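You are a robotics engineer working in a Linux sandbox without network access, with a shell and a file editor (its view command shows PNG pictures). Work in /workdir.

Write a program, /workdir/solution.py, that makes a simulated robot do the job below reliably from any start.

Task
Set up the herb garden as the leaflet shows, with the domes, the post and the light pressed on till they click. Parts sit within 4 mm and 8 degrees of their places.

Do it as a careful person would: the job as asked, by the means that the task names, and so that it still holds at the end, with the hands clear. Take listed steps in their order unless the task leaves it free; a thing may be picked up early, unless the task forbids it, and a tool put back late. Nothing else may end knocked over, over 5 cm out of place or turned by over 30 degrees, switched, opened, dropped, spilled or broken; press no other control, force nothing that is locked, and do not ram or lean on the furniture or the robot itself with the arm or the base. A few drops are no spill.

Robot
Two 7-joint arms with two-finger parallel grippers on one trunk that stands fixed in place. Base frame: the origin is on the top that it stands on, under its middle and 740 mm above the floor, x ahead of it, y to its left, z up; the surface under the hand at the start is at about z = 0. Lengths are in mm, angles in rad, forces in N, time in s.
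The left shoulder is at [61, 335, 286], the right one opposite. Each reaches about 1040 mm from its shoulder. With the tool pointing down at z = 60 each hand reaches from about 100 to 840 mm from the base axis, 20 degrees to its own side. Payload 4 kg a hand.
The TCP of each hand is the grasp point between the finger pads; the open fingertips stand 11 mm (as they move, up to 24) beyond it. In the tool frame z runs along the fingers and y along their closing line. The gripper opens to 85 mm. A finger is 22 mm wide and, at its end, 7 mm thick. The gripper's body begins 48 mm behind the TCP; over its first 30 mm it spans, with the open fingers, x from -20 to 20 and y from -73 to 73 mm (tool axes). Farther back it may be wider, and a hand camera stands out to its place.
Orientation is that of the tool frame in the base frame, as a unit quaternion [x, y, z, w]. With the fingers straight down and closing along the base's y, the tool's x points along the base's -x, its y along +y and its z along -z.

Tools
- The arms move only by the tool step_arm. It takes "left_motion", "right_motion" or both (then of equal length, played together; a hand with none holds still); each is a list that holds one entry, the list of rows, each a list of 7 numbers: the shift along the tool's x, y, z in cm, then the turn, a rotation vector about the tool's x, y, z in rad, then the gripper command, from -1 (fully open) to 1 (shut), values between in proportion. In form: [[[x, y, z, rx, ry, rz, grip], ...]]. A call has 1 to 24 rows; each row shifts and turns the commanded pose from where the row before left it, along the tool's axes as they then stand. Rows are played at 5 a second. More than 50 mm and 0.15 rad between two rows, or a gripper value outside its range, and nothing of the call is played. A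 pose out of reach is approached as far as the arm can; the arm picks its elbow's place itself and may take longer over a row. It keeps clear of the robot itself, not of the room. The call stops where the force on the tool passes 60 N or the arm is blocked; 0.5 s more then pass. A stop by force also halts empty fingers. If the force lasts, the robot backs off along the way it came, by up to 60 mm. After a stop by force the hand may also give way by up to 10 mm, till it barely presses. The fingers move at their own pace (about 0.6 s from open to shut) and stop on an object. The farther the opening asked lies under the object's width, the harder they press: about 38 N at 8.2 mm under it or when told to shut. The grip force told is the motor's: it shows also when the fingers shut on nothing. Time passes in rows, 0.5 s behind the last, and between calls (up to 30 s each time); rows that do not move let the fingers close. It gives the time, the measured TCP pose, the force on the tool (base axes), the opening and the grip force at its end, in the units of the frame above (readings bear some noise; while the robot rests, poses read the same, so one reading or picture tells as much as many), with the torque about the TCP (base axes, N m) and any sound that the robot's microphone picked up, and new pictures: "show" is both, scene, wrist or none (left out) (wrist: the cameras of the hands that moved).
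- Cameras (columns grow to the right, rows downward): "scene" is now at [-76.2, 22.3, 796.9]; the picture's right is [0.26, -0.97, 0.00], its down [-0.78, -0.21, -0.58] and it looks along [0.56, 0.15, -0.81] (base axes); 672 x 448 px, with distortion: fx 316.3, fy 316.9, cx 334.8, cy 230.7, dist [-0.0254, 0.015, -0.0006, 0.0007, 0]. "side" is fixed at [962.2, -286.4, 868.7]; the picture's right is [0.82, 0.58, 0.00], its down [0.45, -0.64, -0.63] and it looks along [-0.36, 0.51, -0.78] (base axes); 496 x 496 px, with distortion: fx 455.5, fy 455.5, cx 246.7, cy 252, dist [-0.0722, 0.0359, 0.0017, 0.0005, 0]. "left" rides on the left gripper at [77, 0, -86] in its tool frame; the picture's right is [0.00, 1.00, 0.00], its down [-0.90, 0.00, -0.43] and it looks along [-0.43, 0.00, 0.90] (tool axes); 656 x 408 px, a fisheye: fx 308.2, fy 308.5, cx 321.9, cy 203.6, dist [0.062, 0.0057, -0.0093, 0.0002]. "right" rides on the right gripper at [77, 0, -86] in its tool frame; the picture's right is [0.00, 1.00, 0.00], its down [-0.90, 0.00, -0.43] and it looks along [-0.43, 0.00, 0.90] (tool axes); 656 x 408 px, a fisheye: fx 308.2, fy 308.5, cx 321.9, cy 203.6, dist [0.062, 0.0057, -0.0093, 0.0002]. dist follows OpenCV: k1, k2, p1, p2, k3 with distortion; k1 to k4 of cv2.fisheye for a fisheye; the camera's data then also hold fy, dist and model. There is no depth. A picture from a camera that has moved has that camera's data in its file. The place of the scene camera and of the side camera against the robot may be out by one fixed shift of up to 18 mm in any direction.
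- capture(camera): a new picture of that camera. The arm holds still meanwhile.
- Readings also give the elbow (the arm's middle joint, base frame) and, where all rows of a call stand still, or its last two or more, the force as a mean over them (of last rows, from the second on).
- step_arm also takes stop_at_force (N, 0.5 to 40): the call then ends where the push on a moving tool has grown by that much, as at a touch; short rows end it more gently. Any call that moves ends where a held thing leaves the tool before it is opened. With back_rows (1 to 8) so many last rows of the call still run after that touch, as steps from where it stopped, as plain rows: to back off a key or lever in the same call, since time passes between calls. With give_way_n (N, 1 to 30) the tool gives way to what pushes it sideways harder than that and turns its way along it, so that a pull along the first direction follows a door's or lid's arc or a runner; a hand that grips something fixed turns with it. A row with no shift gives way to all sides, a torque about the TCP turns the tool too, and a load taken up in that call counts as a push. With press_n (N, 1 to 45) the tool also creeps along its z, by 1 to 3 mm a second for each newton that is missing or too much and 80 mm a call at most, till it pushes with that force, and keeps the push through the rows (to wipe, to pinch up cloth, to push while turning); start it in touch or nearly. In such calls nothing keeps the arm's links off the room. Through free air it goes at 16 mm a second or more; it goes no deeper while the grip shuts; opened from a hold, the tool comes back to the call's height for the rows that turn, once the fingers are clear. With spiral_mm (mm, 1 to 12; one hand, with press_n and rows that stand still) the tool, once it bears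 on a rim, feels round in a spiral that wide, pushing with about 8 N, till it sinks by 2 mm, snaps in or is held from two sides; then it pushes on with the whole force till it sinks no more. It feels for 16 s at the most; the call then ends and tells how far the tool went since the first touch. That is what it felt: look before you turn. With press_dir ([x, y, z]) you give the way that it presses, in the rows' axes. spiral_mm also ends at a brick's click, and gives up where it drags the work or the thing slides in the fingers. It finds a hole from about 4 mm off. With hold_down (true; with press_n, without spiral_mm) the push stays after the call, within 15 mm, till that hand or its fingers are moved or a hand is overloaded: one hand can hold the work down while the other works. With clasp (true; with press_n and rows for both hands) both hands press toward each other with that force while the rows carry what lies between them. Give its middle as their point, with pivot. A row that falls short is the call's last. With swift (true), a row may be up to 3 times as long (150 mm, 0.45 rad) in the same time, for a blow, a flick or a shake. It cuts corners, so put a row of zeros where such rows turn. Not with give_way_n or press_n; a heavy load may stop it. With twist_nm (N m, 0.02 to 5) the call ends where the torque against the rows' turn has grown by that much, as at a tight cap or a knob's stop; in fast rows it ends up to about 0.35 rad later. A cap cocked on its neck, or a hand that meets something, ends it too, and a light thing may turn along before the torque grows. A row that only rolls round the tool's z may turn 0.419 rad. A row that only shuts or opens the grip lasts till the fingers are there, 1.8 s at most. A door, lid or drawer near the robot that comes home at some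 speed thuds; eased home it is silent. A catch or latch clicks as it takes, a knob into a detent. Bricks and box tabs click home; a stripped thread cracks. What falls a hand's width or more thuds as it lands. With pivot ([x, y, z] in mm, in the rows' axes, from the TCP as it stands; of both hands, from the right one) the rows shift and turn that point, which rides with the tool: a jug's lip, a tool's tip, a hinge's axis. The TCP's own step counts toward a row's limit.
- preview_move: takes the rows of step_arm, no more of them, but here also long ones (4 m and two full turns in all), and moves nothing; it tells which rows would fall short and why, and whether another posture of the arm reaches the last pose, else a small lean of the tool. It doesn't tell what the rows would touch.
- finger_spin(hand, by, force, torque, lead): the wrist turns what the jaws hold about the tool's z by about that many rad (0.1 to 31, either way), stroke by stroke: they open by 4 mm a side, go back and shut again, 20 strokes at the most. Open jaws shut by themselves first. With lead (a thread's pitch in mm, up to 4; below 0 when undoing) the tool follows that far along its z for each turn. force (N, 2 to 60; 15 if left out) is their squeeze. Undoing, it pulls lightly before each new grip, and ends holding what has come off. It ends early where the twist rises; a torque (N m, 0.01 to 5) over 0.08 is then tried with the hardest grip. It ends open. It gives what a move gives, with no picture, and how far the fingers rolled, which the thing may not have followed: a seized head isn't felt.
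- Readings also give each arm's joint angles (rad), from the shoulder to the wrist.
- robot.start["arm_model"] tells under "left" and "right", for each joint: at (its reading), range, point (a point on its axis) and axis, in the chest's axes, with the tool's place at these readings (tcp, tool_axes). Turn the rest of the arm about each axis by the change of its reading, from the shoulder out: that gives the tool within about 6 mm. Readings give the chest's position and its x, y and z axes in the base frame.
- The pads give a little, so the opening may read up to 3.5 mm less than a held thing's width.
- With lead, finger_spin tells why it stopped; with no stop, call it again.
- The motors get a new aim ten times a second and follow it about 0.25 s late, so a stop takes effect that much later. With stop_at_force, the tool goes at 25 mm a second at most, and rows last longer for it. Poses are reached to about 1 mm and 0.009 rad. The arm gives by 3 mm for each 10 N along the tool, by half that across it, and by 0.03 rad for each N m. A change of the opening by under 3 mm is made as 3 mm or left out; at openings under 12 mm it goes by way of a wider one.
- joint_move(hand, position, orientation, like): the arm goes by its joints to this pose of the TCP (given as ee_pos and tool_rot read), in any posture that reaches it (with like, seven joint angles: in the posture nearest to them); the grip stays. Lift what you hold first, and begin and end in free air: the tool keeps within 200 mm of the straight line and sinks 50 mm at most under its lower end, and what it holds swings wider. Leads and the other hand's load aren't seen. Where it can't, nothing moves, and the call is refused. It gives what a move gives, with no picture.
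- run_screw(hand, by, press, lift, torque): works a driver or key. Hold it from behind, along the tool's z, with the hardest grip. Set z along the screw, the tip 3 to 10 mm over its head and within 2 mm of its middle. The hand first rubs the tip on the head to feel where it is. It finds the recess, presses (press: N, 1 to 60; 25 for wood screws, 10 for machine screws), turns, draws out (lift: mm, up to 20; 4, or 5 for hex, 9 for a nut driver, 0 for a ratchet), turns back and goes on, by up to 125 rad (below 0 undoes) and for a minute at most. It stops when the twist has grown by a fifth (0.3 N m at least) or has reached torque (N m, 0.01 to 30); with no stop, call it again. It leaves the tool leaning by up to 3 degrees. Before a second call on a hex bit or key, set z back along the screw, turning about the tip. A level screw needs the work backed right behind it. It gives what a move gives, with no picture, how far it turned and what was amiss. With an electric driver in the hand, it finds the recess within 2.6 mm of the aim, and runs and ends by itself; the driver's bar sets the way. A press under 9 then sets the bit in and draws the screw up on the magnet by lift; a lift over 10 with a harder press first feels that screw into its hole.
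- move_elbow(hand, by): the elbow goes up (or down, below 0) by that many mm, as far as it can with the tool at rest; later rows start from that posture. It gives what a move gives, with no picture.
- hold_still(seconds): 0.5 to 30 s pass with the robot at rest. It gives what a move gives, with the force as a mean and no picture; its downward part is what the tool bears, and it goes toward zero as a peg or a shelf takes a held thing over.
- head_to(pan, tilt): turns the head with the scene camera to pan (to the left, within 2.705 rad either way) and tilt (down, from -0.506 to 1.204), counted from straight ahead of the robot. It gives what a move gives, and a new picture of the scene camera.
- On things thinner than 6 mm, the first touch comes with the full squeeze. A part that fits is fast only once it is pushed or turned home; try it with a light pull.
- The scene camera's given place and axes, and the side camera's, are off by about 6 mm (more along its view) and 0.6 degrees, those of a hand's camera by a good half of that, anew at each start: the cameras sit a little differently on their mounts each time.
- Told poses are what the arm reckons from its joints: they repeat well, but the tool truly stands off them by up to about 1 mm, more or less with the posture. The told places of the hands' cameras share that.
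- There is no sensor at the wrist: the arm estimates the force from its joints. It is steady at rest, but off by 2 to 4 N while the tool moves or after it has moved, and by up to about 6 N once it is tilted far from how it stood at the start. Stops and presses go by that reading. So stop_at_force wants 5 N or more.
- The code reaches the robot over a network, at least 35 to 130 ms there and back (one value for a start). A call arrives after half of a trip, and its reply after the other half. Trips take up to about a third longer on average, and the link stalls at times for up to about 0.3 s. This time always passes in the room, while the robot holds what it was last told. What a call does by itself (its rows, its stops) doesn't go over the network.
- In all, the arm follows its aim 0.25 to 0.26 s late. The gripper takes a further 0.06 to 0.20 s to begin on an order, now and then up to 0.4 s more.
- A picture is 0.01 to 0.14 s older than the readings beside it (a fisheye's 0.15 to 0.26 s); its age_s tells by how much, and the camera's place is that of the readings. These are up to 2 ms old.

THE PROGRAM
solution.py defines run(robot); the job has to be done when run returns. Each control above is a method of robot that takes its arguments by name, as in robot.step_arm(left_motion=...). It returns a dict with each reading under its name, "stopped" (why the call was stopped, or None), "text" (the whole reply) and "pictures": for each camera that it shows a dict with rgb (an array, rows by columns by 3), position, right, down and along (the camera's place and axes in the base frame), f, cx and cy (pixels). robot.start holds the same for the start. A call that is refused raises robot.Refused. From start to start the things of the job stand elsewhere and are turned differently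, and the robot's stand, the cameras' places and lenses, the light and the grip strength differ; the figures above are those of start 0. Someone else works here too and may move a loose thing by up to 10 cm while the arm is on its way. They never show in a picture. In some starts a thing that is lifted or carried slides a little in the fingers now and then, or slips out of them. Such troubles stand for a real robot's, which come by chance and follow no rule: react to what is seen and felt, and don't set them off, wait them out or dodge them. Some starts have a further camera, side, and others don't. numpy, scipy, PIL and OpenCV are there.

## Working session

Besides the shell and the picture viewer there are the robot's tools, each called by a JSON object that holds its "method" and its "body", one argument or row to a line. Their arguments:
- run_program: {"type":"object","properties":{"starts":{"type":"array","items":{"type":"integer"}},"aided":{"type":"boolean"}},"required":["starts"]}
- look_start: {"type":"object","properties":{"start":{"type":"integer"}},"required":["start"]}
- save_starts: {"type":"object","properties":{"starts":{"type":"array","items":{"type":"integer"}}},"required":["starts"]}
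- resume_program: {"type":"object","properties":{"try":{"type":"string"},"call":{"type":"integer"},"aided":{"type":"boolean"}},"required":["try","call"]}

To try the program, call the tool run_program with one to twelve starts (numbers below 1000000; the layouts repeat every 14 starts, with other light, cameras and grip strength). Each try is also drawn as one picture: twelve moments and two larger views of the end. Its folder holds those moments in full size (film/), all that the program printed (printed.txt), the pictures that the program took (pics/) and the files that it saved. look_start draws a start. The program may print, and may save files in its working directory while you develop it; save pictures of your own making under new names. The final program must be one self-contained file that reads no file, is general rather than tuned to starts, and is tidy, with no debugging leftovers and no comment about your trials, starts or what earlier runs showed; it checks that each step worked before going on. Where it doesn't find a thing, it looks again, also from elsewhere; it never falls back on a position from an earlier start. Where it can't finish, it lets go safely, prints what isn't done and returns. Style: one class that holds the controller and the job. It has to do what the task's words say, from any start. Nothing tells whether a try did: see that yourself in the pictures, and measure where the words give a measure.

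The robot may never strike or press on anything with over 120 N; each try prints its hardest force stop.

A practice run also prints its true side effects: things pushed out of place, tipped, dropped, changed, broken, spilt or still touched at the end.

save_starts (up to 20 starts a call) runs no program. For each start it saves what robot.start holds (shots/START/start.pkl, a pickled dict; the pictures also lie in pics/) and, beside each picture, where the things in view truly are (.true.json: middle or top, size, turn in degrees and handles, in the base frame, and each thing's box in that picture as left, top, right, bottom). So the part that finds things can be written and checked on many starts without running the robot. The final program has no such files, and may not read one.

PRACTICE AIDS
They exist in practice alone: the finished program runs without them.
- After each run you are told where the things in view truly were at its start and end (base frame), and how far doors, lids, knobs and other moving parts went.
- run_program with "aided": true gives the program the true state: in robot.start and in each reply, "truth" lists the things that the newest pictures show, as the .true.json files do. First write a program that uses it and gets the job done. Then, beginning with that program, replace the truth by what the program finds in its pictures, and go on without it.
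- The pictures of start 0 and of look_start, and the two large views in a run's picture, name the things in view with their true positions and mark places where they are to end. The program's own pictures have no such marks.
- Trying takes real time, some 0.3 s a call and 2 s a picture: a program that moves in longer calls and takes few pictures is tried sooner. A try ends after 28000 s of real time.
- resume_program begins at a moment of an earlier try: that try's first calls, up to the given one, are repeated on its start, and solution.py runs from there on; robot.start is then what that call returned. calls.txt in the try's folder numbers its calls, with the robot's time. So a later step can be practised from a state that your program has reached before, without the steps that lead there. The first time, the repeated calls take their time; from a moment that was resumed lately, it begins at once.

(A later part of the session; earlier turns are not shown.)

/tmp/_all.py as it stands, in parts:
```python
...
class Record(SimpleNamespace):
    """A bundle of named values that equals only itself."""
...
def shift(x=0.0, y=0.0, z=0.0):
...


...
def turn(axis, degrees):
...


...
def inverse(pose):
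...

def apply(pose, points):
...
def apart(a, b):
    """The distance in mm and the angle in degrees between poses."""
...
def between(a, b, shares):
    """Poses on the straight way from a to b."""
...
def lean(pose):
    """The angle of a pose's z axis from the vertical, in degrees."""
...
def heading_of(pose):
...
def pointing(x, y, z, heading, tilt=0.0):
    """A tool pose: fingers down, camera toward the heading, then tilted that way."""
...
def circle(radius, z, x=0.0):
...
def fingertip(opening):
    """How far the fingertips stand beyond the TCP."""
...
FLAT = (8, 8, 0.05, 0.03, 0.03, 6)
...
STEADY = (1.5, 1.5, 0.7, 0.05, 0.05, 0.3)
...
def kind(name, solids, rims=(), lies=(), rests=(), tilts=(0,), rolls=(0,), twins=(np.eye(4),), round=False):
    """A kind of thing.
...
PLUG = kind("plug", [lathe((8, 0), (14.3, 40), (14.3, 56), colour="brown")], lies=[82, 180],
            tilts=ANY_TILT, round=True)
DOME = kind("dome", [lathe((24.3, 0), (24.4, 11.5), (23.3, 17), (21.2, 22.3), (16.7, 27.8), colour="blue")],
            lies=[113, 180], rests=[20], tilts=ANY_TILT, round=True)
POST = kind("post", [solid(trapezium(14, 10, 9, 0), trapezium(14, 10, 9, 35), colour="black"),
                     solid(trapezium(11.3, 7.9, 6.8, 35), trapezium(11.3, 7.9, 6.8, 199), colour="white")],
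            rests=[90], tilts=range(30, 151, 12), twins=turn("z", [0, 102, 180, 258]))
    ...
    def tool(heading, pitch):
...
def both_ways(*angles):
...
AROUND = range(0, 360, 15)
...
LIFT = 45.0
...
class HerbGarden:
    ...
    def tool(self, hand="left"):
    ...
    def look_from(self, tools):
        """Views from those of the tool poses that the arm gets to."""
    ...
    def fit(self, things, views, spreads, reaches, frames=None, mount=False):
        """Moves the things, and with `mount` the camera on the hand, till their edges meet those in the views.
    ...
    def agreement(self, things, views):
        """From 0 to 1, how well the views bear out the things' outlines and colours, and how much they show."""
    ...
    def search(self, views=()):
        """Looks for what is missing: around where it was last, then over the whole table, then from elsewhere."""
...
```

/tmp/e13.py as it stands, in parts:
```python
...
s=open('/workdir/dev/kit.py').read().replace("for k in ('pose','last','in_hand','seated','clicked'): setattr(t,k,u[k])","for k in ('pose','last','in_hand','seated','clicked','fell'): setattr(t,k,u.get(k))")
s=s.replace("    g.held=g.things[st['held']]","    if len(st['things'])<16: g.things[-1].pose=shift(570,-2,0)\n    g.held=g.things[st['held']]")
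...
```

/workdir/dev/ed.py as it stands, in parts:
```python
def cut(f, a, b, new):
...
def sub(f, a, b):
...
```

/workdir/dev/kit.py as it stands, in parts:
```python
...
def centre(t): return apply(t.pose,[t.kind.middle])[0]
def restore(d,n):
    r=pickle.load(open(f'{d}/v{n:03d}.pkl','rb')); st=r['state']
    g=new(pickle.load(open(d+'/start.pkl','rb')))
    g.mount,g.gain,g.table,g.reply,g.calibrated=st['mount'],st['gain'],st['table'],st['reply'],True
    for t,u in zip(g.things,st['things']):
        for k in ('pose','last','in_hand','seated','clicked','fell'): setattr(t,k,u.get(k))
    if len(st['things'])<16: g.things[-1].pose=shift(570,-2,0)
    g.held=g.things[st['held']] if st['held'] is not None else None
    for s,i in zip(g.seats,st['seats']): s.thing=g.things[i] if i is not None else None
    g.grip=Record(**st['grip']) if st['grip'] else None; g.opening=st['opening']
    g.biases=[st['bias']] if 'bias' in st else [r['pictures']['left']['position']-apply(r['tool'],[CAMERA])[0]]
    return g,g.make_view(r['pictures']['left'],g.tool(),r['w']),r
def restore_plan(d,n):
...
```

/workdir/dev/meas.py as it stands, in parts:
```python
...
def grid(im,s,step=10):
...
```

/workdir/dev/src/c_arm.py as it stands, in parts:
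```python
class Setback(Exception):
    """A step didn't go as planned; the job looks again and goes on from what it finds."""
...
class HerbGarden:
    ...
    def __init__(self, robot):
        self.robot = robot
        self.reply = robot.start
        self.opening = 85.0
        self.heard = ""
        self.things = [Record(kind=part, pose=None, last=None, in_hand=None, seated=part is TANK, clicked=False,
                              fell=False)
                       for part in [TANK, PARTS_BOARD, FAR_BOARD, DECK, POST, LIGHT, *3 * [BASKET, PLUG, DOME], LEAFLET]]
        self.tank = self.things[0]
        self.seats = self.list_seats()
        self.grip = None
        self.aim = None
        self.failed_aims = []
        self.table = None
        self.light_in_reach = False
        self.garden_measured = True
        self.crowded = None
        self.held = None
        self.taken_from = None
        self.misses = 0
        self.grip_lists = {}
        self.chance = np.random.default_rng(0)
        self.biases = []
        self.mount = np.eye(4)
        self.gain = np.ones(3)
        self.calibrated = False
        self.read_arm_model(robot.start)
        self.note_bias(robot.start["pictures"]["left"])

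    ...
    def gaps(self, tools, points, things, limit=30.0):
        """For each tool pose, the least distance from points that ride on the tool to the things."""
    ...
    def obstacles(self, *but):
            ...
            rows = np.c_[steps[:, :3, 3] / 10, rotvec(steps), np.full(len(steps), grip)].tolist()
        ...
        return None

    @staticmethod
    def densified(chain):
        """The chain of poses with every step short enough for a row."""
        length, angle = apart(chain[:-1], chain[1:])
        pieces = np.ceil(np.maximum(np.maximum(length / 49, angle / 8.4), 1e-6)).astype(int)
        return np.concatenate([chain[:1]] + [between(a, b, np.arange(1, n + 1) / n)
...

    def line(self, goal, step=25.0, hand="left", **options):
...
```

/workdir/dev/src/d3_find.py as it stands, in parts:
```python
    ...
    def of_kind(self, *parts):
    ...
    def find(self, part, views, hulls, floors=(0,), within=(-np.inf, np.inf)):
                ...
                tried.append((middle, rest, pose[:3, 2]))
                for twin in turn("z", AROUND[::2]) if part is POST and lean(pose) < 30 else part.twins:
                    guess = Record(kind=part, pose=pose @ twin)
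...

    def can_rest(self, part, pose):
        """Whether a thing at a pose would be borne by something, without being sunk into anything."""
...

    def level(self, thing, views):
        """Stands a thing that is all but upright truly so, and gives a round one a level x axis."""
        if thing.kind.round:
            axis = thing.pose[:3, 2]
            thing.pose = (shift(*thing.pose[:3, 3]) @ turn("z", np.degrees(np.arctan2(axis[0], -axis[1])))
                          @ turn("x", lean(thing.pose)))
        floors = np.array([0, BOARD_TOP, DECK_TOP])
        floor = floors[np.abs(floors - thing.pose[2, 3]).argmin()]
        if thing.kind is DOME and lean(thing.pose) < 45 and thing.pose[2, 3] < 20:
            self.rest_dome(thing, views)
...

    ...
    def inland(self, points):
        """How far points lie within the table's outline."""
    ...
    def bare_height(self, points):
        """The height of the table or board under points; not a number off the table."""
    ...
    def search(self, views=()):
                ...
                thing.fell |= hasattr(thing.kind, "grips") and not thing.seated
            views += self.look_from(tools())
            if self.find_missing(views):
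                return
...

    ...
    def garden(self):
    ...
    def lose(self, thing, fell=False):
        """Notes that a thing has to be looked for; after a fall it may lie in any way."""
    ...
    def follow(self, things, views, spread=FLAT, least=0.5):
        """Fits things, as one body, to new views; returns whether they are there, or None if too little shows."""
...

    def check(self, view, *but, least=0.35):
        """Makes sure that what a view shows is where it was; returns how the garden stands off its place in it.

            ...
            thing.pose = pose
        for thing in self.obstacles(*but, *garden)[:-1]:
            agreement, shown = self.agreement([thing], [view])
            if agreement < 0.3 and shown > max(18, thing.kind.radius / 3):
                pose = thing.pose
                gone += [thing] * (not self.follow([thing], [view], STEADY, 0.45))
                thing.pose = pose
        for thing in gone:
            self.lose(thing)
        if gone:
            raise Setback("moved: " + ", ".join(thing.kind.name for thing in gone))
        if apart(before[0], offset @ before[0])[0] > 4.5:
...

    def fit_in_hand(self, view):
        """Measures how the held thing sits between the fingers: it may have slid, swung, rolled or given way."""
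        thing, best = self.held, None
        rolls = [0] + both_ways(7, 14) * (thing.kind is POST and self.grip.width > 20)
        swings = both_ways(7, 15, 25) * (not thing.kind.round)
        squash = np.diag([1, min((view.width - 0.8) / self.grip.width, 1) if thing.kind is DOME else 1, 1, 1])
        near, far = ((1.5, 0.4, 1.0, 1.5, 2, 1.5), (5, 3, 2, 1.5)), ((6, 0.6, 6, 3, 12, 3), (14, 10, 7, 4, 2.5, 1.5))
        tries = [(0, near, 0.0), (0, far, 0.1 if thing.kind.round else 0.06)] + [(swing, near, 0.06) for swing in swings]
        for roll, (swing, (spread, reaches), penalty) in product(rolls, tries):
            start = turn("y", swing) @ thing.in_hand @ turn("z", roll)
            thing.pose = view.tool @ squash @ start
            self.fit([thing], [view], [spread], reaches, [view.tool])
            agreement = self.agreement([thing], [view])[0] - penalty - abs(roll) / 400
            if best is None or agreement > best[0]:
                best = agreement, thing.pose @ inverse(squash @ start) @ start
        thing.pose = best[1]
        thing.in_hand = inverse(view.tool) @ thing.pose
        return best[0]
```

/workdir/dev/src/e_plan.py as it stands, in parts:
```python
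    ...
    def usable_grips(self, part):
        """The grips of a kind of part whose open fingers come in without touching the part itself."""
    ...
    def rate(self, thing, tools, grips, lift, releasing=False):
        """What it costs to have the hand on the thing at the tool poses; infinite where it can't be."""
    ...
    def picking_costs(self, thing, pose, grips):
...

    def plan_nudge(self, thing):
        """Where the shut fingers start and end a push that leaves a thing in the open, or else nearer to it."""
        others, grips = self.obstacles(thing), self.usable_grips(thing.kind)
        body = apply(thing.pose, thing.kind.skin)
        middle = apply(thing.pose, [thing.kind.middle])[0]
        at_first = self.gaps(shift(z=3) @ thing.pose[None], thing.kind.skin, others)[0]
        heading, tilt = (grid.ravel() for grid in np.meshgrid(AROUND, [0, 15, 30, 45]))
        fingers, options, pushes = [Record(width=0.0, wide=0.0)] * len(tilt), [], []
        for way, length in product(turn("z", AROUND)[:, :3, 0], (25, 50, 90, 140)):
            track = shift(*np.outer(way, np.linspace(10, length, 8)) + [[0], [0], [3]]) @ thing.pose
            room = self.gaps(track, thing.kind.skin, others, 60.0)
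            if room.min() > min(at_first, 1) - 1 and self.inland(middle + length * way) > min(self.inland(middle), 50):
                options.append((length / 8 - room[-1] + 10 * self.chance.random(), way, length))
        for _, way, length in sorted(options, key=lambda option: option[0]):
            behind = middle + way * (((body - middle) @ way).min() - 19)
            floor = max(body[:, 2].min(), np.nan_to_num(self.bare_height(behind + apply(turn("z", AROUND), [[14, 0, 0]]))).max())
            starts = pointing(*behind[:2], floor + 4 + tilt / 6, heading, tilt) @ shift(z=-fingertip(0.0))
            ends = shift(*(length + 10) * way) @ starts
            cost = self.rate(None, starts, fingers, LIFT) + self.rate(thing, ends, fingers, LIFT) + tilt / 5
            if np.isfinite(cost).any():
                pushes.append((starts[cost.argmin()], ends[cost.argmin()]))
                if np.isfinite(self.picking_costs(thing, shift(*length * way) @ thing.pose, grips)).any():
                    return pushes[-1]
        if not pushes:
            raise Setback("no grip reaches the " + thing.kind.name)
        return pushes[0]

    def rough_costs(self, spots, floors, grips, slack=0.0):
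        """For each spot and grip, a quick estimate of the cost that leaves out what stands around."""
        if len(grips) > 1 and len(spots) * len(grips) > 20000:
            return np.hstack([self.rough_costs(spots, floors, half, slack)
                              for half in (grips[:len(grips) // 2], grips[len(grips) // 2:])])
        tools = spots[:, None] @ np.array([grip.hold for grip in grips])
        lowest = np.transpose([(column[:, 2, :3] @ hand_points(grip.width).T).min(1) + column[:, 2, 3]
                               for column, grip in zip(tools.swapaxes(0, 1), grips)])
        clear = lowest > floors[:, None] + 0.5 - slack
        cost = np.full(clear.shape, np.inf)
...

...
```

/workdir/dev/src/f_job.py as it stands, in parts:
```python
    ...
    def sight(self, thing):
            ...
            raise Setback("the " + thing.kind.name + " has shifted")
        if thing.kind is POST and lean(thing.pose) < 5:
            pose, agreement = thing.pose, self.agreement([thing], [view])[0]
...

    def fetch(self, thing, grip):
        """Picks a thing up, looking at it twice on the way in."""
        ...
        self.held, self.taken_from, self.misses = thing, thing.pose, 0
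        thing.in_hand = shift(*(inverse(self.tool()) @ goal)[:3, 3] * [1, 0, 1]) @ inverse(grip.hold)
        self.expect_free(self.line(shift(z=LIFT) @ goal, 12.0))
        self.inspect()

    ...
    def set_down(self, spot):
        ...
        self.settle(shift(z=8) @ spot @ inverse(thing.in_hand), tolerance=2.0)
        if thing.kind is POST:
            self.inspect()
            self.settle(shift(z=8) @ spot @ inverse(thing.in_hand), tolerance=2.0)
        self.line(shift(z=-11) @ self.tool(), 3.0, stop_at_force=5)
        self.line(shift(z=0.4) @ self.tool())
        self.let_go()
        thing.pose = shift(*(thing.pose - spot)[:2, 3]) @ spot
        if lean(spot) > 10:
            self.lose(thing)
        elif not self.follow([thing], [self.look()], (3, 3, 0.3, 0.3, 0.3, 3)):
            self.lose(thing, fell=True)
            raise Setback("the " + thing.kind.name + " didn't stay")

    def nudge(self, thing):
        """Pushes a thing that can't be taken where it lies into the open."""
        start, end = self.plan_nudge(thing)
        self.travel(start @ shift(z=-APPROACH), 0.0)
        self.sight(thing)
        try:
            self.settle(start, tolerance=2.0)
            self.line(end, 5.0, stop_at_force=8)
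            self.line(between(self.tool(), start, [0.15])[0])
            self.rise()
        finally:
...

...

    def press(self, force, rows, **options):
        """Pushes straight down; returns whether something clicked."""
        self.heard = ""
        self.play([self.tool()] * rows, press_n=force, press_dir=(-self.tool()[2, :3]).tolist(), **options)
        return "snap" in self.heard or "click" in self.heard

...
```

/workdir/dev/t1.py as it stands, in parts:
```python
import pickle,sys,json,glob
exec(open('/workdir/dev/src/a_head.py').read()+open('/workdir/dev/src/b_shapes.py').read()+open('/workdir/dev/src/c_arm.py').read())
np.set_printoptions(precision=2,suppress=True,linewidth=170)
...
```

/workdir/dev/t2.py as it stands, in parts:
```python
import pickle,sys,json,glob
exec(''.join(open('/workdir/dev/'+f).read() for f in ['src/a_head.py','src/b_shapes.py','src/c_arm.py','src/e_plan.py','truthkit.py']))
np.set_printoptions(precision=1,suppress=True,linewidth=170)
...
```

View /tmp/m.png

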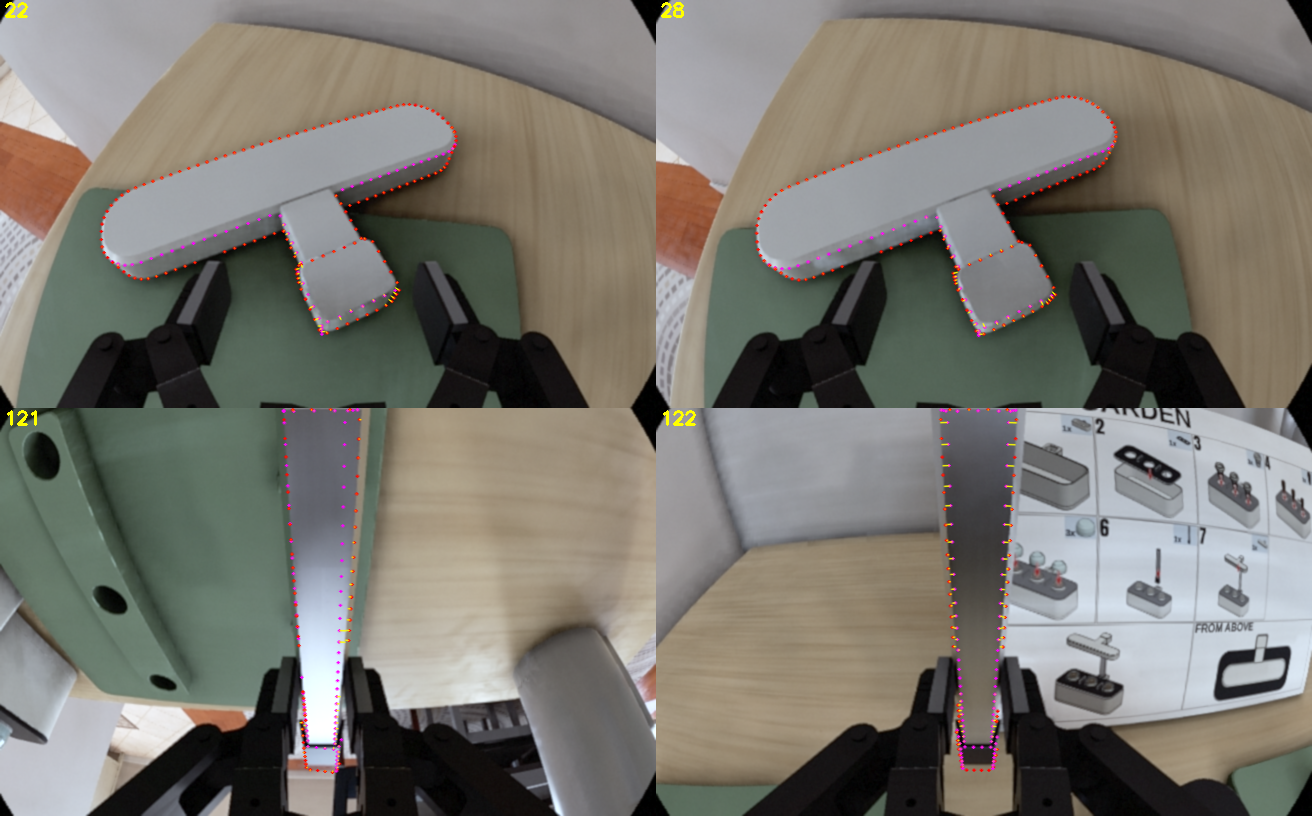

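```bash
cd /workdir; cat > dev/t24.py <<'E'
import re,glob,sys,numpy as np
from collections import Counter
C=Counter()
for f in sorted(sum([glob.glob('runs/%s_start*/log.txt'%a) for a in sys.argv[1:]],[])):
    for l in open(f):
        m=re.search(r'in hand v(\d+) agree (\S+) w (\S+) \[(.*?)\] \[(.*?)\] (\w+) at .*tilt (\S+) yaw (\S+) \| err \[(.*?)\] true tilt (\d+)',l)
        if not m: continue
        d,r,e=(np.array(m[i].split(),float) for i in (4,5,9)); dt=float(m[7])-int(m[10]); C[m[6]]+=1
        if np.linalg.norm(d[[0,2]])>3 or abs(r[1])>3.5 or np.linalg.norm(e)>4.5 or abs(dt)>3.5:
            print(f[5:16],m[1],m[6],m[2],'w',m[3],'d',d,'ry',r[1],'err',e,'dtilt %.0f'%dt, 'BAD' if np.linalg.norm(e)>4.5 or abs(dt)>3.5 else '')
print(C)
E
python dev/t24.py 025 027 028 029 | sed 's/  */ /g; s/_start/s/'
```

```text
025s13 84 dome 0.78/36 w 45.1 d [ 0.1 -0. -1.4] ry 0.0 err [-1.6 -1.3 -1.3] dtilt -4 BAD
027s42 96 post 0.64/50 w 22.1 d [-1.5 -0. -0.2] ry -26.2 err [ 1.1 3.2 11.1] dtilt 26 BAD
027s42 97 post 0.68/50 w 22.1 d [0.7 0. 0. ] ry 1.0 err [-2.5 9. -7.7] dtilt -25 BAD
027s42 98 post 0.68/68 w 22.1 d [0.8 0. 0.6] ry 26.0 err [0.3 0.8 1.6] dtilt 1 
027s46 30 basket 0.48/48 w 48.7 d [ 5.3 -0. 2.4] ry -0.8 err [ 0.2 -0.4 -0.4] dtilt 1 
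027s46 71 dome 0.57/33 w 45.1 d [ 0.7 0.3 -7.2] ry 0.4 err [-0.2 0.9 -0.4] dtilt -0 
028s53 89 post 0.78/75 w 22.1 d [-0.1 0.1 -0. ] ry 0.3 err [-1.6 -2.7 -4.4] dtilt -1 BAD
028s53 90 post 0.73/76 w 22.1 d [0. 0. 0.] ry 0.2 err [-1.9 -2. -4.3] dtilt 0 BAD
028s54 77 dome 0.65/33 w 45.2 d [-0.4 0.1 -0.4] ry 0.4 err [-3.5 -1.3 -4.1] dtilt -1 BAD
028s56 79 post 0.58/69 w 21.8 d [0.9 2.9 4.3] ry -1.5 err [-0.3 0.4 -2.5] dtilt 2 
028s58 77 dome 0.75/33 w 45.1 d [1.3 0.1 0.2] ry 0.5 err [ 3.8 1.8 -3.3] dtilt -3 BAD
028s61 87 post 0.85/49 w 13.2 d [-0.1 0.1 0.1] ry -1.0 err [ 4.2 0.5 -11.3] dtilt 0 BAD
028s61 88 post 0.80/49 w 13.2 d [ 0.3 0.1 -0. ] ry -0.0 err [ 0.8 -4.1 -10.1] dtilt -1 BAD
028s61 92 post 0.78/49 w 12.7 d [-0.1 0. -0. ] ry -1.2 err [ 0.1 -3.1 -6.5] dtilt 0 BAD
028s62 23 light 0.70/27 w 38.4 d [-0.6 -0. 1.8] ry 7.7 err [-2.7 0.1 4.3] dtilt -5 BAD
028s62 24 light 0.74/27 w 38.4 d [-1.9 0.1 1.6] ry 4.0 err [-0.4 0.1 1. ] dtilt -2 
029s55 84 dome 0.62/32 w 45.8 d [-0.7 0.1 1.8] ry 7.8 err [-0.5 1.9 -3.8] dtilt 6 BAD
029s60 59 basket 0.43/54 w 46.3 d [-0.6 0. -0.1] ry -0.3 err [3.6 4. 3.1] dtilt -2 BAD
029s60 102 plug 0.77/27 w 29.3 d [-1.1 0. -7.2] ry 4.2 err [ 0.3 -5.4 7.1] dtilt 4 BAD
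029s60 123 dome 0.61/34 w 45.1 d [0.2 0.1 0.1] ry 0.4 err [-0.3 0.7 -2.6] dtilt -4 BAD
029s60 124 dome 0.70/34 w 44.9 d [-0.8 -0. -0.1] ry -0.4 err [-0.7 -1. -2. ] dtilt -19 BAD
029s60 128 dome 0.72/32 w 48.0 d [-1.9 0.1 -1.9] ry 17.6 err [-0.4 0.3 -0.5] dtilt -0 
029s60 153 post 0.70/57 w 19.9 d [ 0. 0.2 -3.4] ry 2.8 err [ 1. -1.9 2.6] dtilt -3 
029s63 106 dome 0.73/25 w 44.9 d [-5.6 0. -1.9] ry 13.5 err [-1.8 -1.7 0.9] dtilt -7 BAD
029s63 107 dome 0.84/25 w 44.9 d [0.1 0. 0.3] ry 0.1 err [-0. -1.7 0.7] dtilt -8 BAD
029s63 121 post 0.68/80 w 21.9 d [ 2.3 -2.3 7.8] ry -6.7 err [-0.5 3.1 -8.1] dtilt 7 BAD
029s63 122 post 0.69/87 w 21.9 d [0.2 3.2 0.6] ry 0.1 err [ -1. -11.1 -3.4] dtilt -6 BAD
029s63 123 post 0.71/82 w 21.9 d [-0.3 0.1 0. ] ry 1.7 err [ -2.7 -10.2 -2.5] dtilt -5 BAD
Counter({'basket': 150, 'plug': 144, 'dome': 143, 'post': 107, 'light': 80, 'deck': 49})
```

```bash
cd /workdir; cat > dev/t25.py <<'E'
exec(open('/workdir/dev/kit.py').read())
import re
np.set_printoptions(precision=2)
# side-held post: agreement as a function of the swing, relative to the grip as planned
for f in sorted(sum([glob.glob('runs/%s_start*/log.txt'%a) for a in sys.argv[1:]],[])):
    d=os.path.dirname(f)
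    for l in open(f):
        m=re.search(r'in hand v(\d+) agree (\S+) w (2\S+) .* post at',l)
        if not m: continue
        g,v,r=restore(d,int(m[1])); t=g.held; nominal=inverse(g.grip.hold); out=[]
        u=[u for u in r['truth'] if 'post' in u['name']][0]
        for swing in (-25,-15,-7,0,7,15,25):
            best=(0,)
            for roll in (0,7,-7,14,-14):
                pivot=shift(*apply(nominal,[[0,0,g.grip.hold[2,3]+ (g.grip.hold[:3,2]*15)[2]]])[0])
                t.pose=v.tool@pivot@turn('y',swing)@inverse(pivot)@nominal@turn('z',roll)
                g.fit([t],[v],[(1.5,.4,1,1.5,1,1.5)],(5,3,2,1.5),[v.tool]); a=g.agreement([t],[v])
                if a[0]>best[0]: best=(*a,lean(t.pose))
            out.append(best)
        print(d[5:8],d[14:],m[1],'z%.0f'%g.grip.hold[2,3],'dt %.0f'%(out[3][2]-u['tilt']),' '.join('%.2f/%.0f'%o[:2] for o in out))
E
python dev/t25.py 027 028 029 | head -70
```

```text
027 42 96 z120 dt -0 0.60/67 0.53/68 0.61/69 0.64/60 0.58/66 0.47/50 0.27/26
027 42 97 z120 dt 1 0.59/68 0.59/73 0.65/68 0.75/67 0.51/59 0.41/55 0.30/24
027 42 98 z120 dt 1 0.57/54 0.56/72 0.63/69 0.74/68 0.52/65 0.40/54 0.25/24
027 43 74 z102 dt 0 0.61/71 0.69/71 0.70/70 0.71/65 0.64/66 0.41/53 0.25/41
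027 43 75 z102 dt -1 0.52/52 0.64/61 0.71/70 0.82/66 0.73/67 0.54/53 0.43/34
027 43 76 z102 dt -1 0.52/57 0.65/60 0.71/68 0.82/68 0.72/67 0.51/52 0.35/43
027 46 82 z145 dt -0 0.56/55 0.51/70 0.51/73 0.67/66 0.54/55 0.47/42 0.24/22
027 46 83 z145 dt 0 0.57/55 0.55/65 0.55/56 0.74/65 0.58/58 0.50/41 0.36/22
027 46 84 z145 dt 0 0.52/56 0.56/69 0.58/71 0.72/64 0.60/58 0.47/40 0.33/21
027 50 85 z102 dt 1 0.57/67 0.74/63 0.74/61 0.79/61 0.67/58 0.47/54 0.47/43
027 50 86 z102 dt 0 0.53/51 0.59/68 0.65/64 0.76/61 0.68/58 0.54/53 0.46/33
027 50 87 z102 dt 0 0.56/62 0.61/62 0.64/63 0.73/53 0.69/57 0.56/52 0.49/40
028 51 78 z145 dt 0 0.54/42 0.56/56 0.59/54 0.65/54 0.50/55 0.45/38 0.24/17
028 51 79 z145 dt -0 0.50/45 0.56/59 0.54/53 0.68/50 0.49/46 0.39/38 0.36/17
028 51 80 z145 dt 0 0.49/40 0.51/56 0.51/53 0.69/52 0.47/54 0.44/36 0.30/17
028 53 88 z122 dt 0 0.66/70 0.67/74 0.63/78 0.68/79 0.58/69 0.36/60 0.24/31
028 53 89 z122 dt -1 0.56/68 0.58/65 0.63/79 0.78/75 0.66/73 0.47/61 0.31/38
028 53 90 z122 dt 0 0.54/68 0.55/65 0.59/76 0.73/76 0.60/72 0.39/61 0.26/30
028 54 87 z100 dt 1 0.62/63 0.73/63 0.64/57 0.70/60 0.59/59 0.49/47 0.20/32
028 54 88 z100 dt -0 0.59/64 0.65/65 0.69/61 0.83/65 0.70/63 0.54/48 0.37/33
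028 54 89 z100 dt -0 0.63/61 0.66/64 0.71/61 0.79/64 0.71/61 0.52/48 0.41/32
028 56 79 z120 dt 0 0.53/56 0.48/73 0.50/71 0.54/70 0.56/62 0.46/45 0.20/23
028 56 80 z120 dt 0 0.50/55 0.48/55 0.51/73 0.63/63 0.56/61 0.45/47 0.34/23
028 56 81 z120 dt 0 0.49/63 0.47/52 0.51/69 0.62/62 0.57/60 0.35/50 0.38/24
028 58 81 z120 dt 0 0.56/54 0.60/70 0.64/71 0.68/71 0.61/69 0.40/53 0.21/29
028 58 82 z120 dt -1 0.58/55 0.60/64 0.68/62 0.77/73 0.64/70 0.52/58 0.40/33
028 58 83 z120 dt 0 0.54/43 0.62/64 0.67/71 0.78/71 0.69/70 0.57/58 0.39/33
028 61 74 z102 dt 1 0.65/67 0.66/67 0.62/68 0.68/64 0.57/62 0.42/49 0.33/44
028 61 75 z102 dt -0 0.60/59 0.63/70 0.71/69 0.76/56 0.69/64 0.55/58 0.46/39
028 61 76 z102 dt 0 0.63/48 0.62/68 0.70/68 0.75/64 0.66/64 0.54/49 0.45/37
028 62 83 z120 dt 1 0.56/45 0.60/71 0.63/69 0.67/65 0.53/63 0.47/52 0.24/27
028 62 84 z120 dt -0 0.56/43 0.59/63 0.62/71 0.75/65 0.68/65 0.52/50 0.41/27
028 62 85 z120 dt 0 0.55/44 0.57/65 0.60/70 0.74/66 0.64/70 0.49/51 0.40/27
029 52 105 z145 dt -0 0.49/42 0.55/54 0.55/58 0.63/56 0.52/50 0.45/36 0.24/19
029 52 106 z145 dt -0 0.51/36 0.56/50 0.59/52 0.76/52 0.65/49 0.46/36 0.33/18
029 52 107 z145 dt 0 0.60/46 0.59/59 0.65/54 0.79/55 0.70/52 0.46/37 0.34/17
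029 55 98 z102 dt 1 0.59/68 0.70/75 0.69/69 0.73/67 0.65/63 0.42/50 0.26/43
029 55 99 z102 dt -1 0.57/63 0.64/58 0.72/68 0.83/68 0.70/59 0.58/49 0.41/37
029 55 100 z102 dt -1 0.53/56 0.59/59 0.68/69 0.80/63 0.67/61 0.53/49 0.40/37
029 57 88 z100 dt 0 0.62/66 0.69/67 0.67/64 0.68/64 0.59/61 0.44/47 0.28/39
029 57 89 z100 dt -0 0.62/63 0.65/65 0.76/65 0.84/64 0.72/64 0.59/49 0.43/31
029 57 90 z100 dt -1 0.62/67 0.63/65 0.68/59 0.82/65 0.71/64 0.58/48 0.42/34
029 59 78 z145 dt 0 0.52/47 0.56/67 0.58/70 0.67/59 0.52/54 0.43/44 0.26/22
029 59 79 z145 dt -0 0.55/58 0.58/53 0.63/62 0.79/59 0.69/54 0.62/42 0.41/23
029 59 80 z145 dt 0 0.50/51 0.54/53 0.62/56 0.76/60 0.72/55 0.61/43 0.42/21
029 63 121 z102 dt 1 0.65/75 0.71/72 0.66/69 0.68/73 0.61/68 0.39/55 0.22/37
029 63 122 z102 dt -0 0.60/72 0.63/74 0.66/71 0.74/72 0.61/69 0.51/55 0.27/29
029 63 123 z102 dt -0 0.59/72 0.63/68 0.65/69 0.73/71 0.58/71 0.51/56 0.28/30
```

```bash
cd /workdir; python - <<'E'
exec(open('dev/ed.py').read())
cut('d3_find.py','    def fit_in_hand',None,'''    def fit_in_hand(self, view):
        """Measures how the held thing sits between the fingers: it may have slid, swung, rolled or given way."""
        thing, part, best = self.held, self.held.kind, None
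        holds = [thing.in_hand] + [self.as_gripped] * int(max(apart(thing.in_hand, self.as_gripped)) > 2.5)
        rolls = [0] + both_ways(7, 14) * (part is POST and self.grip.width > 20)
        squash = np.diag([1, min((view.width - 0.8) / self.grip.width, 1) if part is DOME else 1, 1, 1])
        near = (1.5, 0.4, 1.0, 1.5, 1 if part is POST else 2, 1.5), (5, 3, 2, 1.5)
        far = (6, 0.6, 6, 3, 12 if part.round else 3, 3), (14, 10, 7, 4, 2.5, 1.5)
        doubt = 0.1 if part.round else 0.13 if part is POST and lean(thing.pose) > 45 else 0.05
        tries = [(0, near, 0.0), (0, far, doubt)] + [(swing, near, doubt) for swing in both_ways(7, 15, 25)] * (
            not part.round)
        for hold, roll, (swing, (spread, reaches), penalty) in product(holds, rolls, tries):
            start = turn("y", swing) @ hold @ turn("z", roll)
            thing.pose = view.tool @ squash @ start
            self.fit([thing], [view], [spread], reaches, [view.tool])
            agreement = self.agreement([thing], [view])[0] - penalty - abs(roll) / 400
            if best is None or agreement > best[0]:
                best = agreement, thing.pose @ inverse(squash @ start) @ start
        thing.pose = best[1]
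        thing.in_hand = inverse(view.tool) @ thing.pose
        return best[0]
''')
sub('f_job.py','''        thing.in_hand = shift(*(inverse(self.tool()) @ goal)[:3, 3] * [1, 0, 1]) @ inverse(grip.hold)
''','''        self.as_gripped = shift(*(inverse(self.tool()) @ goal)[:3, 3] * [1, 0, 1]) @ inverse(grip.hold)
        thing.in_hand = self.as_gripped
''')
sub('c_arm.py','''        self.taken_from = None
''','''        self.as_gripped = None
        self.taken_from = None
''')
sub('c_arm.py','''        self.misses = 0
''','''        self.misses = 0
        self.key_margin = 0.03
''')
# post key
cut('f_job.py','''        if thing.kind is POST and lean(thing.pose) < 5:''','    def fetch(','''        if thing.kind is POST:
            self.check_key(thing, view)

    def check_key(self, post, view):
        """Makes sure how the post is turned about its length, which shows only from near."""
        pose, options = post.pose, []
        for twin in self.twins(POST, pose):
            post.pose = pose @ twin
            self.fit([post], [view], [FLAT if lean(pose) < 5 else (2, 2, 1.5, 1, 1, 1)], (5, 3, 2, 2))
            options.append((self.agreement([post], [view])[0], post.pose))
        agreement, best = max(options, key=lambda option: option[0])
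        post.pose = pose
        if agreement > options[0][0] + self.key_margin and apart(pose, best)[1] > 12:
            post.pose = best
            self.key_margin *= 1.6
            raise Setback("the post is turned otherwise")

''')
sub('d3_find.py','''turn("z", AROUND[::2]) if part is POST and lean(pose) < 30 else part.twins:''','''self.twins(part, pose):''')
sub('d3_find.py','''    def can_rest(self''','''    @staticmethod
    def twins(part, pose):
        return turn("z", AROUND[::2]) if part is POST and lean(pose) < 30 else part.twins

    def can_rest(self''')
# verify in search
sub('d3_find.py','''            views += self.look_from(tools())
''','''            fresh = self.look_from(tools())
            views += fresh
            self.lose_moved(fresh, self.garden())
''')
sub('d3_find.py','''        for thing in self.obstacles(*but, *garden)[:-1]:
            agreement, shown = self.agreement([thing], [view])
            if agreement < 0.3 and shown > max(18, thing.kind.radius / 3):
                pose = thing.pose
                gone += [thing] * (not self.follow([thing], [view], STEADY, 0.45))
                thing.pose = pose
        for thing in gone:
            self.lose(thing)
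        if gone:
''','''        gone += self.lose_moved([view], [*but, *garden])
        if self.tank in gone:
            self.lose(self.tank)
        if gone:
''')
sub('d3_find.py','''    def check(self, view''','''    def lose_moved(self, views, but):
        """Gives up for lost the things that the views don't show where they were, and returns them."""
        gone = []
        for thing in self.obstacles(*but)[:-1]:
            agreement, shown = self.agreement([thing], views)
            if agreement < 0.3 and shown > max(18, thing.kind.radius / 3):
                pose = thing.pose
                gone += [thing] * (not self.follow([thing], views, STEADY, 0.45))
                thing.pose = pose
        for thing in gone:
            self.lose(thing)
        return gone

    def check(self, view''')
# nudge / drag
cut('e_plan.py','    def plan_nudge','    def rough_costs','''    def plan_nudge(self, thing):
        """Where the shut fingers start and end a stroke that leaves a thing in the open, or else nearer to it.

        They push a round thing from behind, and draw a flat one along by its top.
        """
        part, others = thing.kind, self.obstacles(thing)
        body, middle = apply(thing.pose, part.skin), apply(thing.pose, [part.middle])[0]
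        least = np.clip(self.gaps(shift(z=3) @ thing.pose[None], part.skin, others)[0] - 1, -2.5, 0)
        heading, tilt = (grid.ravel() for grid in np.meshgrid(AROUND, [0, 15, 30, 45]))
        fingers, options, strokes = [Record(width=0.0, wide=0.0)] * len(tilt), [], []
        for way, length in product(turn("z", AROUND)[:, :3, 0], (25, 50, 90, 140)):
            track = shift(*np.outer(way, np.linspace(10, length, 8)) + [[0], [0], [3]]) @ thing.pose
            room = self.gaps(track, part.skin, others, 60.0)
            if room.min() > least and self.inland(middle + length * way) > min(self.inland(middle), 50):
                options.append((length / 8 - room[-1] + 10 * self.chance.random(), way, length))
        for _, way, length in sorted(options, key=lambda option: option[0]):
            if part.round:
                spot = middle + way * (((body - middle) @ way).min() - 19)
                floors = np.nan_to_num(self.bare_height(spot + circle(14, 0)))
                height, length = max(body[:, 2].min(), floors.max()) + 4, length + 10
            else:
                spot = apply(thing.pose, [part.middle * [1, 0.3, 1]])[0]
                height = body[np.linalg.norm((body - spot)[:, :2], axis=1) < 40, 2].max() + 3
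            starts = pointing(*spot[:2], height + tilt / 6, heading, tilt) @ shift(z=-fingertip(0.0))
            ends = shift(*length * way) @ starts
            cost = self.rate(None, starts, fingers, LIFT) + self.rate(thing, ends, fingers, LIFT) + tilt / 5
            if np.isfinite(cost).any():
                strokes.append((starts[cost.argmin()], ends[cost.argmin()]))
                after = shift(*length * way) @ thing.pose
                if np.isfinite(self.picking_costs(thing, after, self.usable_grips(part))).any():
                    return strokes[-1]
        if not strokes:
            raise Setback("no grip reaches the " + part.name)
        return strokes[0]

''')
sub('f_job.py','''        """Pushes a thing that can't be taken where it lies into the open."""''','''        """Slides a thing that can't be taken where it lies into the open."""''')
sub('f_job.py','''            self.line(end, 5.0, stop_at_force=8)
            self.line(between(self.tool(), start, [0.15])[0])
''','''            if thing.kind.round:
                self.line(end, 5.0, stop_at_force=6)
                self.line(between(self.tool(), start, [0.15])[0])
            else:
                self.line(shift(z=-10) @ start, 3.0, stop_at_force=5)
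                self.line(shift(*(end - start)[:3, 3]) @ self.tool(), 7.0, **self.pressing(7))
''')
sub('f_job.py','''    def press(self, force''','''    def pressing(self, force):
        return {"press_n": force, "press_dir": (-self.tool()[2, :3]).tolist()}

    def press(self, force''')
sub('f_job.py','press_n=force, press_dir=(-self.tool()[2, :3]).tolist(), **options)','**self.pressing(force), **options)')
sub('/workdir/dev/kit.py',"    g.biases=[st['bias']] if","    g.as_gripped=inverse(g.grip.hold) if g.grip else None\n    g.biases=[st['bias']] if")
E
dev/mk.sh; cat > /tmp/t.py <<'E'
exec(open('/workdir/dev/kit.py').read())
np.set_printoptions(precision=1)
for d,ns in (('runs/029_start63',(121,122,123)),('runs/027_start42',(96,97,98))):
  for n in ns:
    g,v,r=restore(d,n); t0=time.time(); a=g.fit_in_hand(v); u=[u for u in r['truth'] if 'post' in u['name']][0]
    print(n,'%.2f'%a,centre(g.held)-u['centre'],'%.1f'%lean(g.held.pose),u['tilt'],'%.1fs'%(time.time()-t0))
for d,n in (('runs/029_start63',129),('runs/029_start60',74)):
    g=restore_plan(d,n); t=g.of_kind(POST)[0] if n==129 else [t for t in g.of_kind(PLUG) if abs(t.pose[1,3]-103)<5][0]
    try: s,e=g.plan_nudge(t); print(s[:3,3],e[:3,3],180-lean(s))
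    except Setback as e: print(e)
import re
for f in sorted(glob.glob('runs/02[789]_start*/log.txt')):
    d=os.path.dirname(f); out=[]
    for n in sorted(set(re.findall(r'follow v(\d+) True.* post at',open(f).read())),key=int):
        g,v,r=restore(d,int(n)); t=g.of_kind(POST)[0]
        if t.pose is None or t.seated or g.held or np.linalg.norm(centre(t)-v.tool[:3,3])>170: continue
        g.follow([t],[v],(4,4,.3,.3,.3,4))
        try: g.check_key(t,v); out.append(n)
        except Setback: out.append('%s:FLIP(%.0f,%.0f)'%(n,lean(t.pose),heading_of(t.pose)))
    print(d[5:],*out[:8])
E
python /tmp/t.py
```

```text
121 0.68 [-1.3  1.4 -0.9] 90.7 90 0.8s
122 0.74 [-1.1 -2.  -1.3] 6.7 7 1.5s
123 0.73 [-1.4 -1.4 -0.9] 6.6 7 1.5s
96 0.63 [-0.4 -0.9 -0.9] 89.9 90 0.7s
97 0.75 [-0.5  2.9  2.3] 27.2 26 1.3s
98 0.74 [-0.6  2.8  2.1] 25.9 25 1.3s
no grip reaches the post
no grip reaches the plug
027_start42 94 95 99 100 101 104
027_start43 72 73 77 78 79 82
027_start46 80 81 85 86 87 90
027_start50 83 84 88 89 90 93
028_start51 76 77 81 82 83 86
028_start52
028_start53 86 87 91 92 93 96
028_start54 79 80 85 86 90 91 92 95
028_start55
028_start56 77 78 82 83 84 87
028_start57
028_start58 79 80 84 85 86 89
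028_start59
028_start60
028_start61 72 73 77 78 79 85 86 93
028_start62 81 82 86 87 88 91
029_start52 103 104 108 109 110 113
029_start55 96 97 101 102 103 106
029_start57 86 87 91 92 93 96
029_start59 76 77 81 97 98 101
029_start60 145 146 151 152 156:FLIP(0,109) 157:FLIP(0,107) 158:FLIP(0,107) 159:FLIP(0,108)
029_start63 119 120 129 134:FLIP(91,-7) 139 144 149 154
```

```bash
cd /workdir && ls dev dev/src && wc -l dev/src/*.py && cat dev/mk.sh && ls runs | tail -20
```

```text
dev:
ba.py
ba2.py
base.py
dbg.py
dims.py
e1.py
e2.py
e3.py
e4.py
e5.py
e6.py
ed.py
inj_room.py
kit.py
lg.sh
m1.py
m2.py
m3.py
meas.py
mk.sh
mont.py
mount0.npy
mount3.npy
mv.py
old_sift.py
show.py
src
src_v1
src_v2
src_v3
src_v4
t1.py
t10.py
t11.py
t12.py
t13.py
t14.py
t15.py
t16.py
t17.py
t18.py
t19.py
t2.py
t20.py
t21.py
t22.py
t23.py
t24.py
t25.py
t3.py
t4.py
t5.py
t6.py
t7.py
t8.py
t9.py
truthkit.py
x1.py
x2.py
x3.py
xbase.py
xtail.py

dev/src:
a_head.py
b2_lens.py
b3_colour.py
b_shapes.py
c_arm.py
d1_look.py
d2_fit.py
d3_find.py
e_plan.py
f_job.py
   199 dev/src/a_head.py
    68 dev/src/b2_lens.py
    45 dev/src/b3_colour.py
   160 dev/src/b_shapes.py
   309 dev/src/c_arm.py
    76 dev/src/d1_look.py
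   104 dev/src/d2_fit.py
   352 dev/src/d3_find.py
   227 dev/src/e_plan.py
   397 dev/src/f_job.py
  1937 total
#!/bin/bash
cd /workdir; if [ "$1" = final ]; then cat dev/src/*.py > solution.py; else cat dev/src/*.py dev/dbg.py $@ > solution.py; fi; python -c "import solution"
027_start46
027_start50
028_start51
028_start52
028_start53
028_start54
028_start55
028_start56
028_start57
028_start58
028_start59
028_start60
028_start61
028_start62
029_start52
029_start55
029_start57
029_start59
029_start60
029_start63
```

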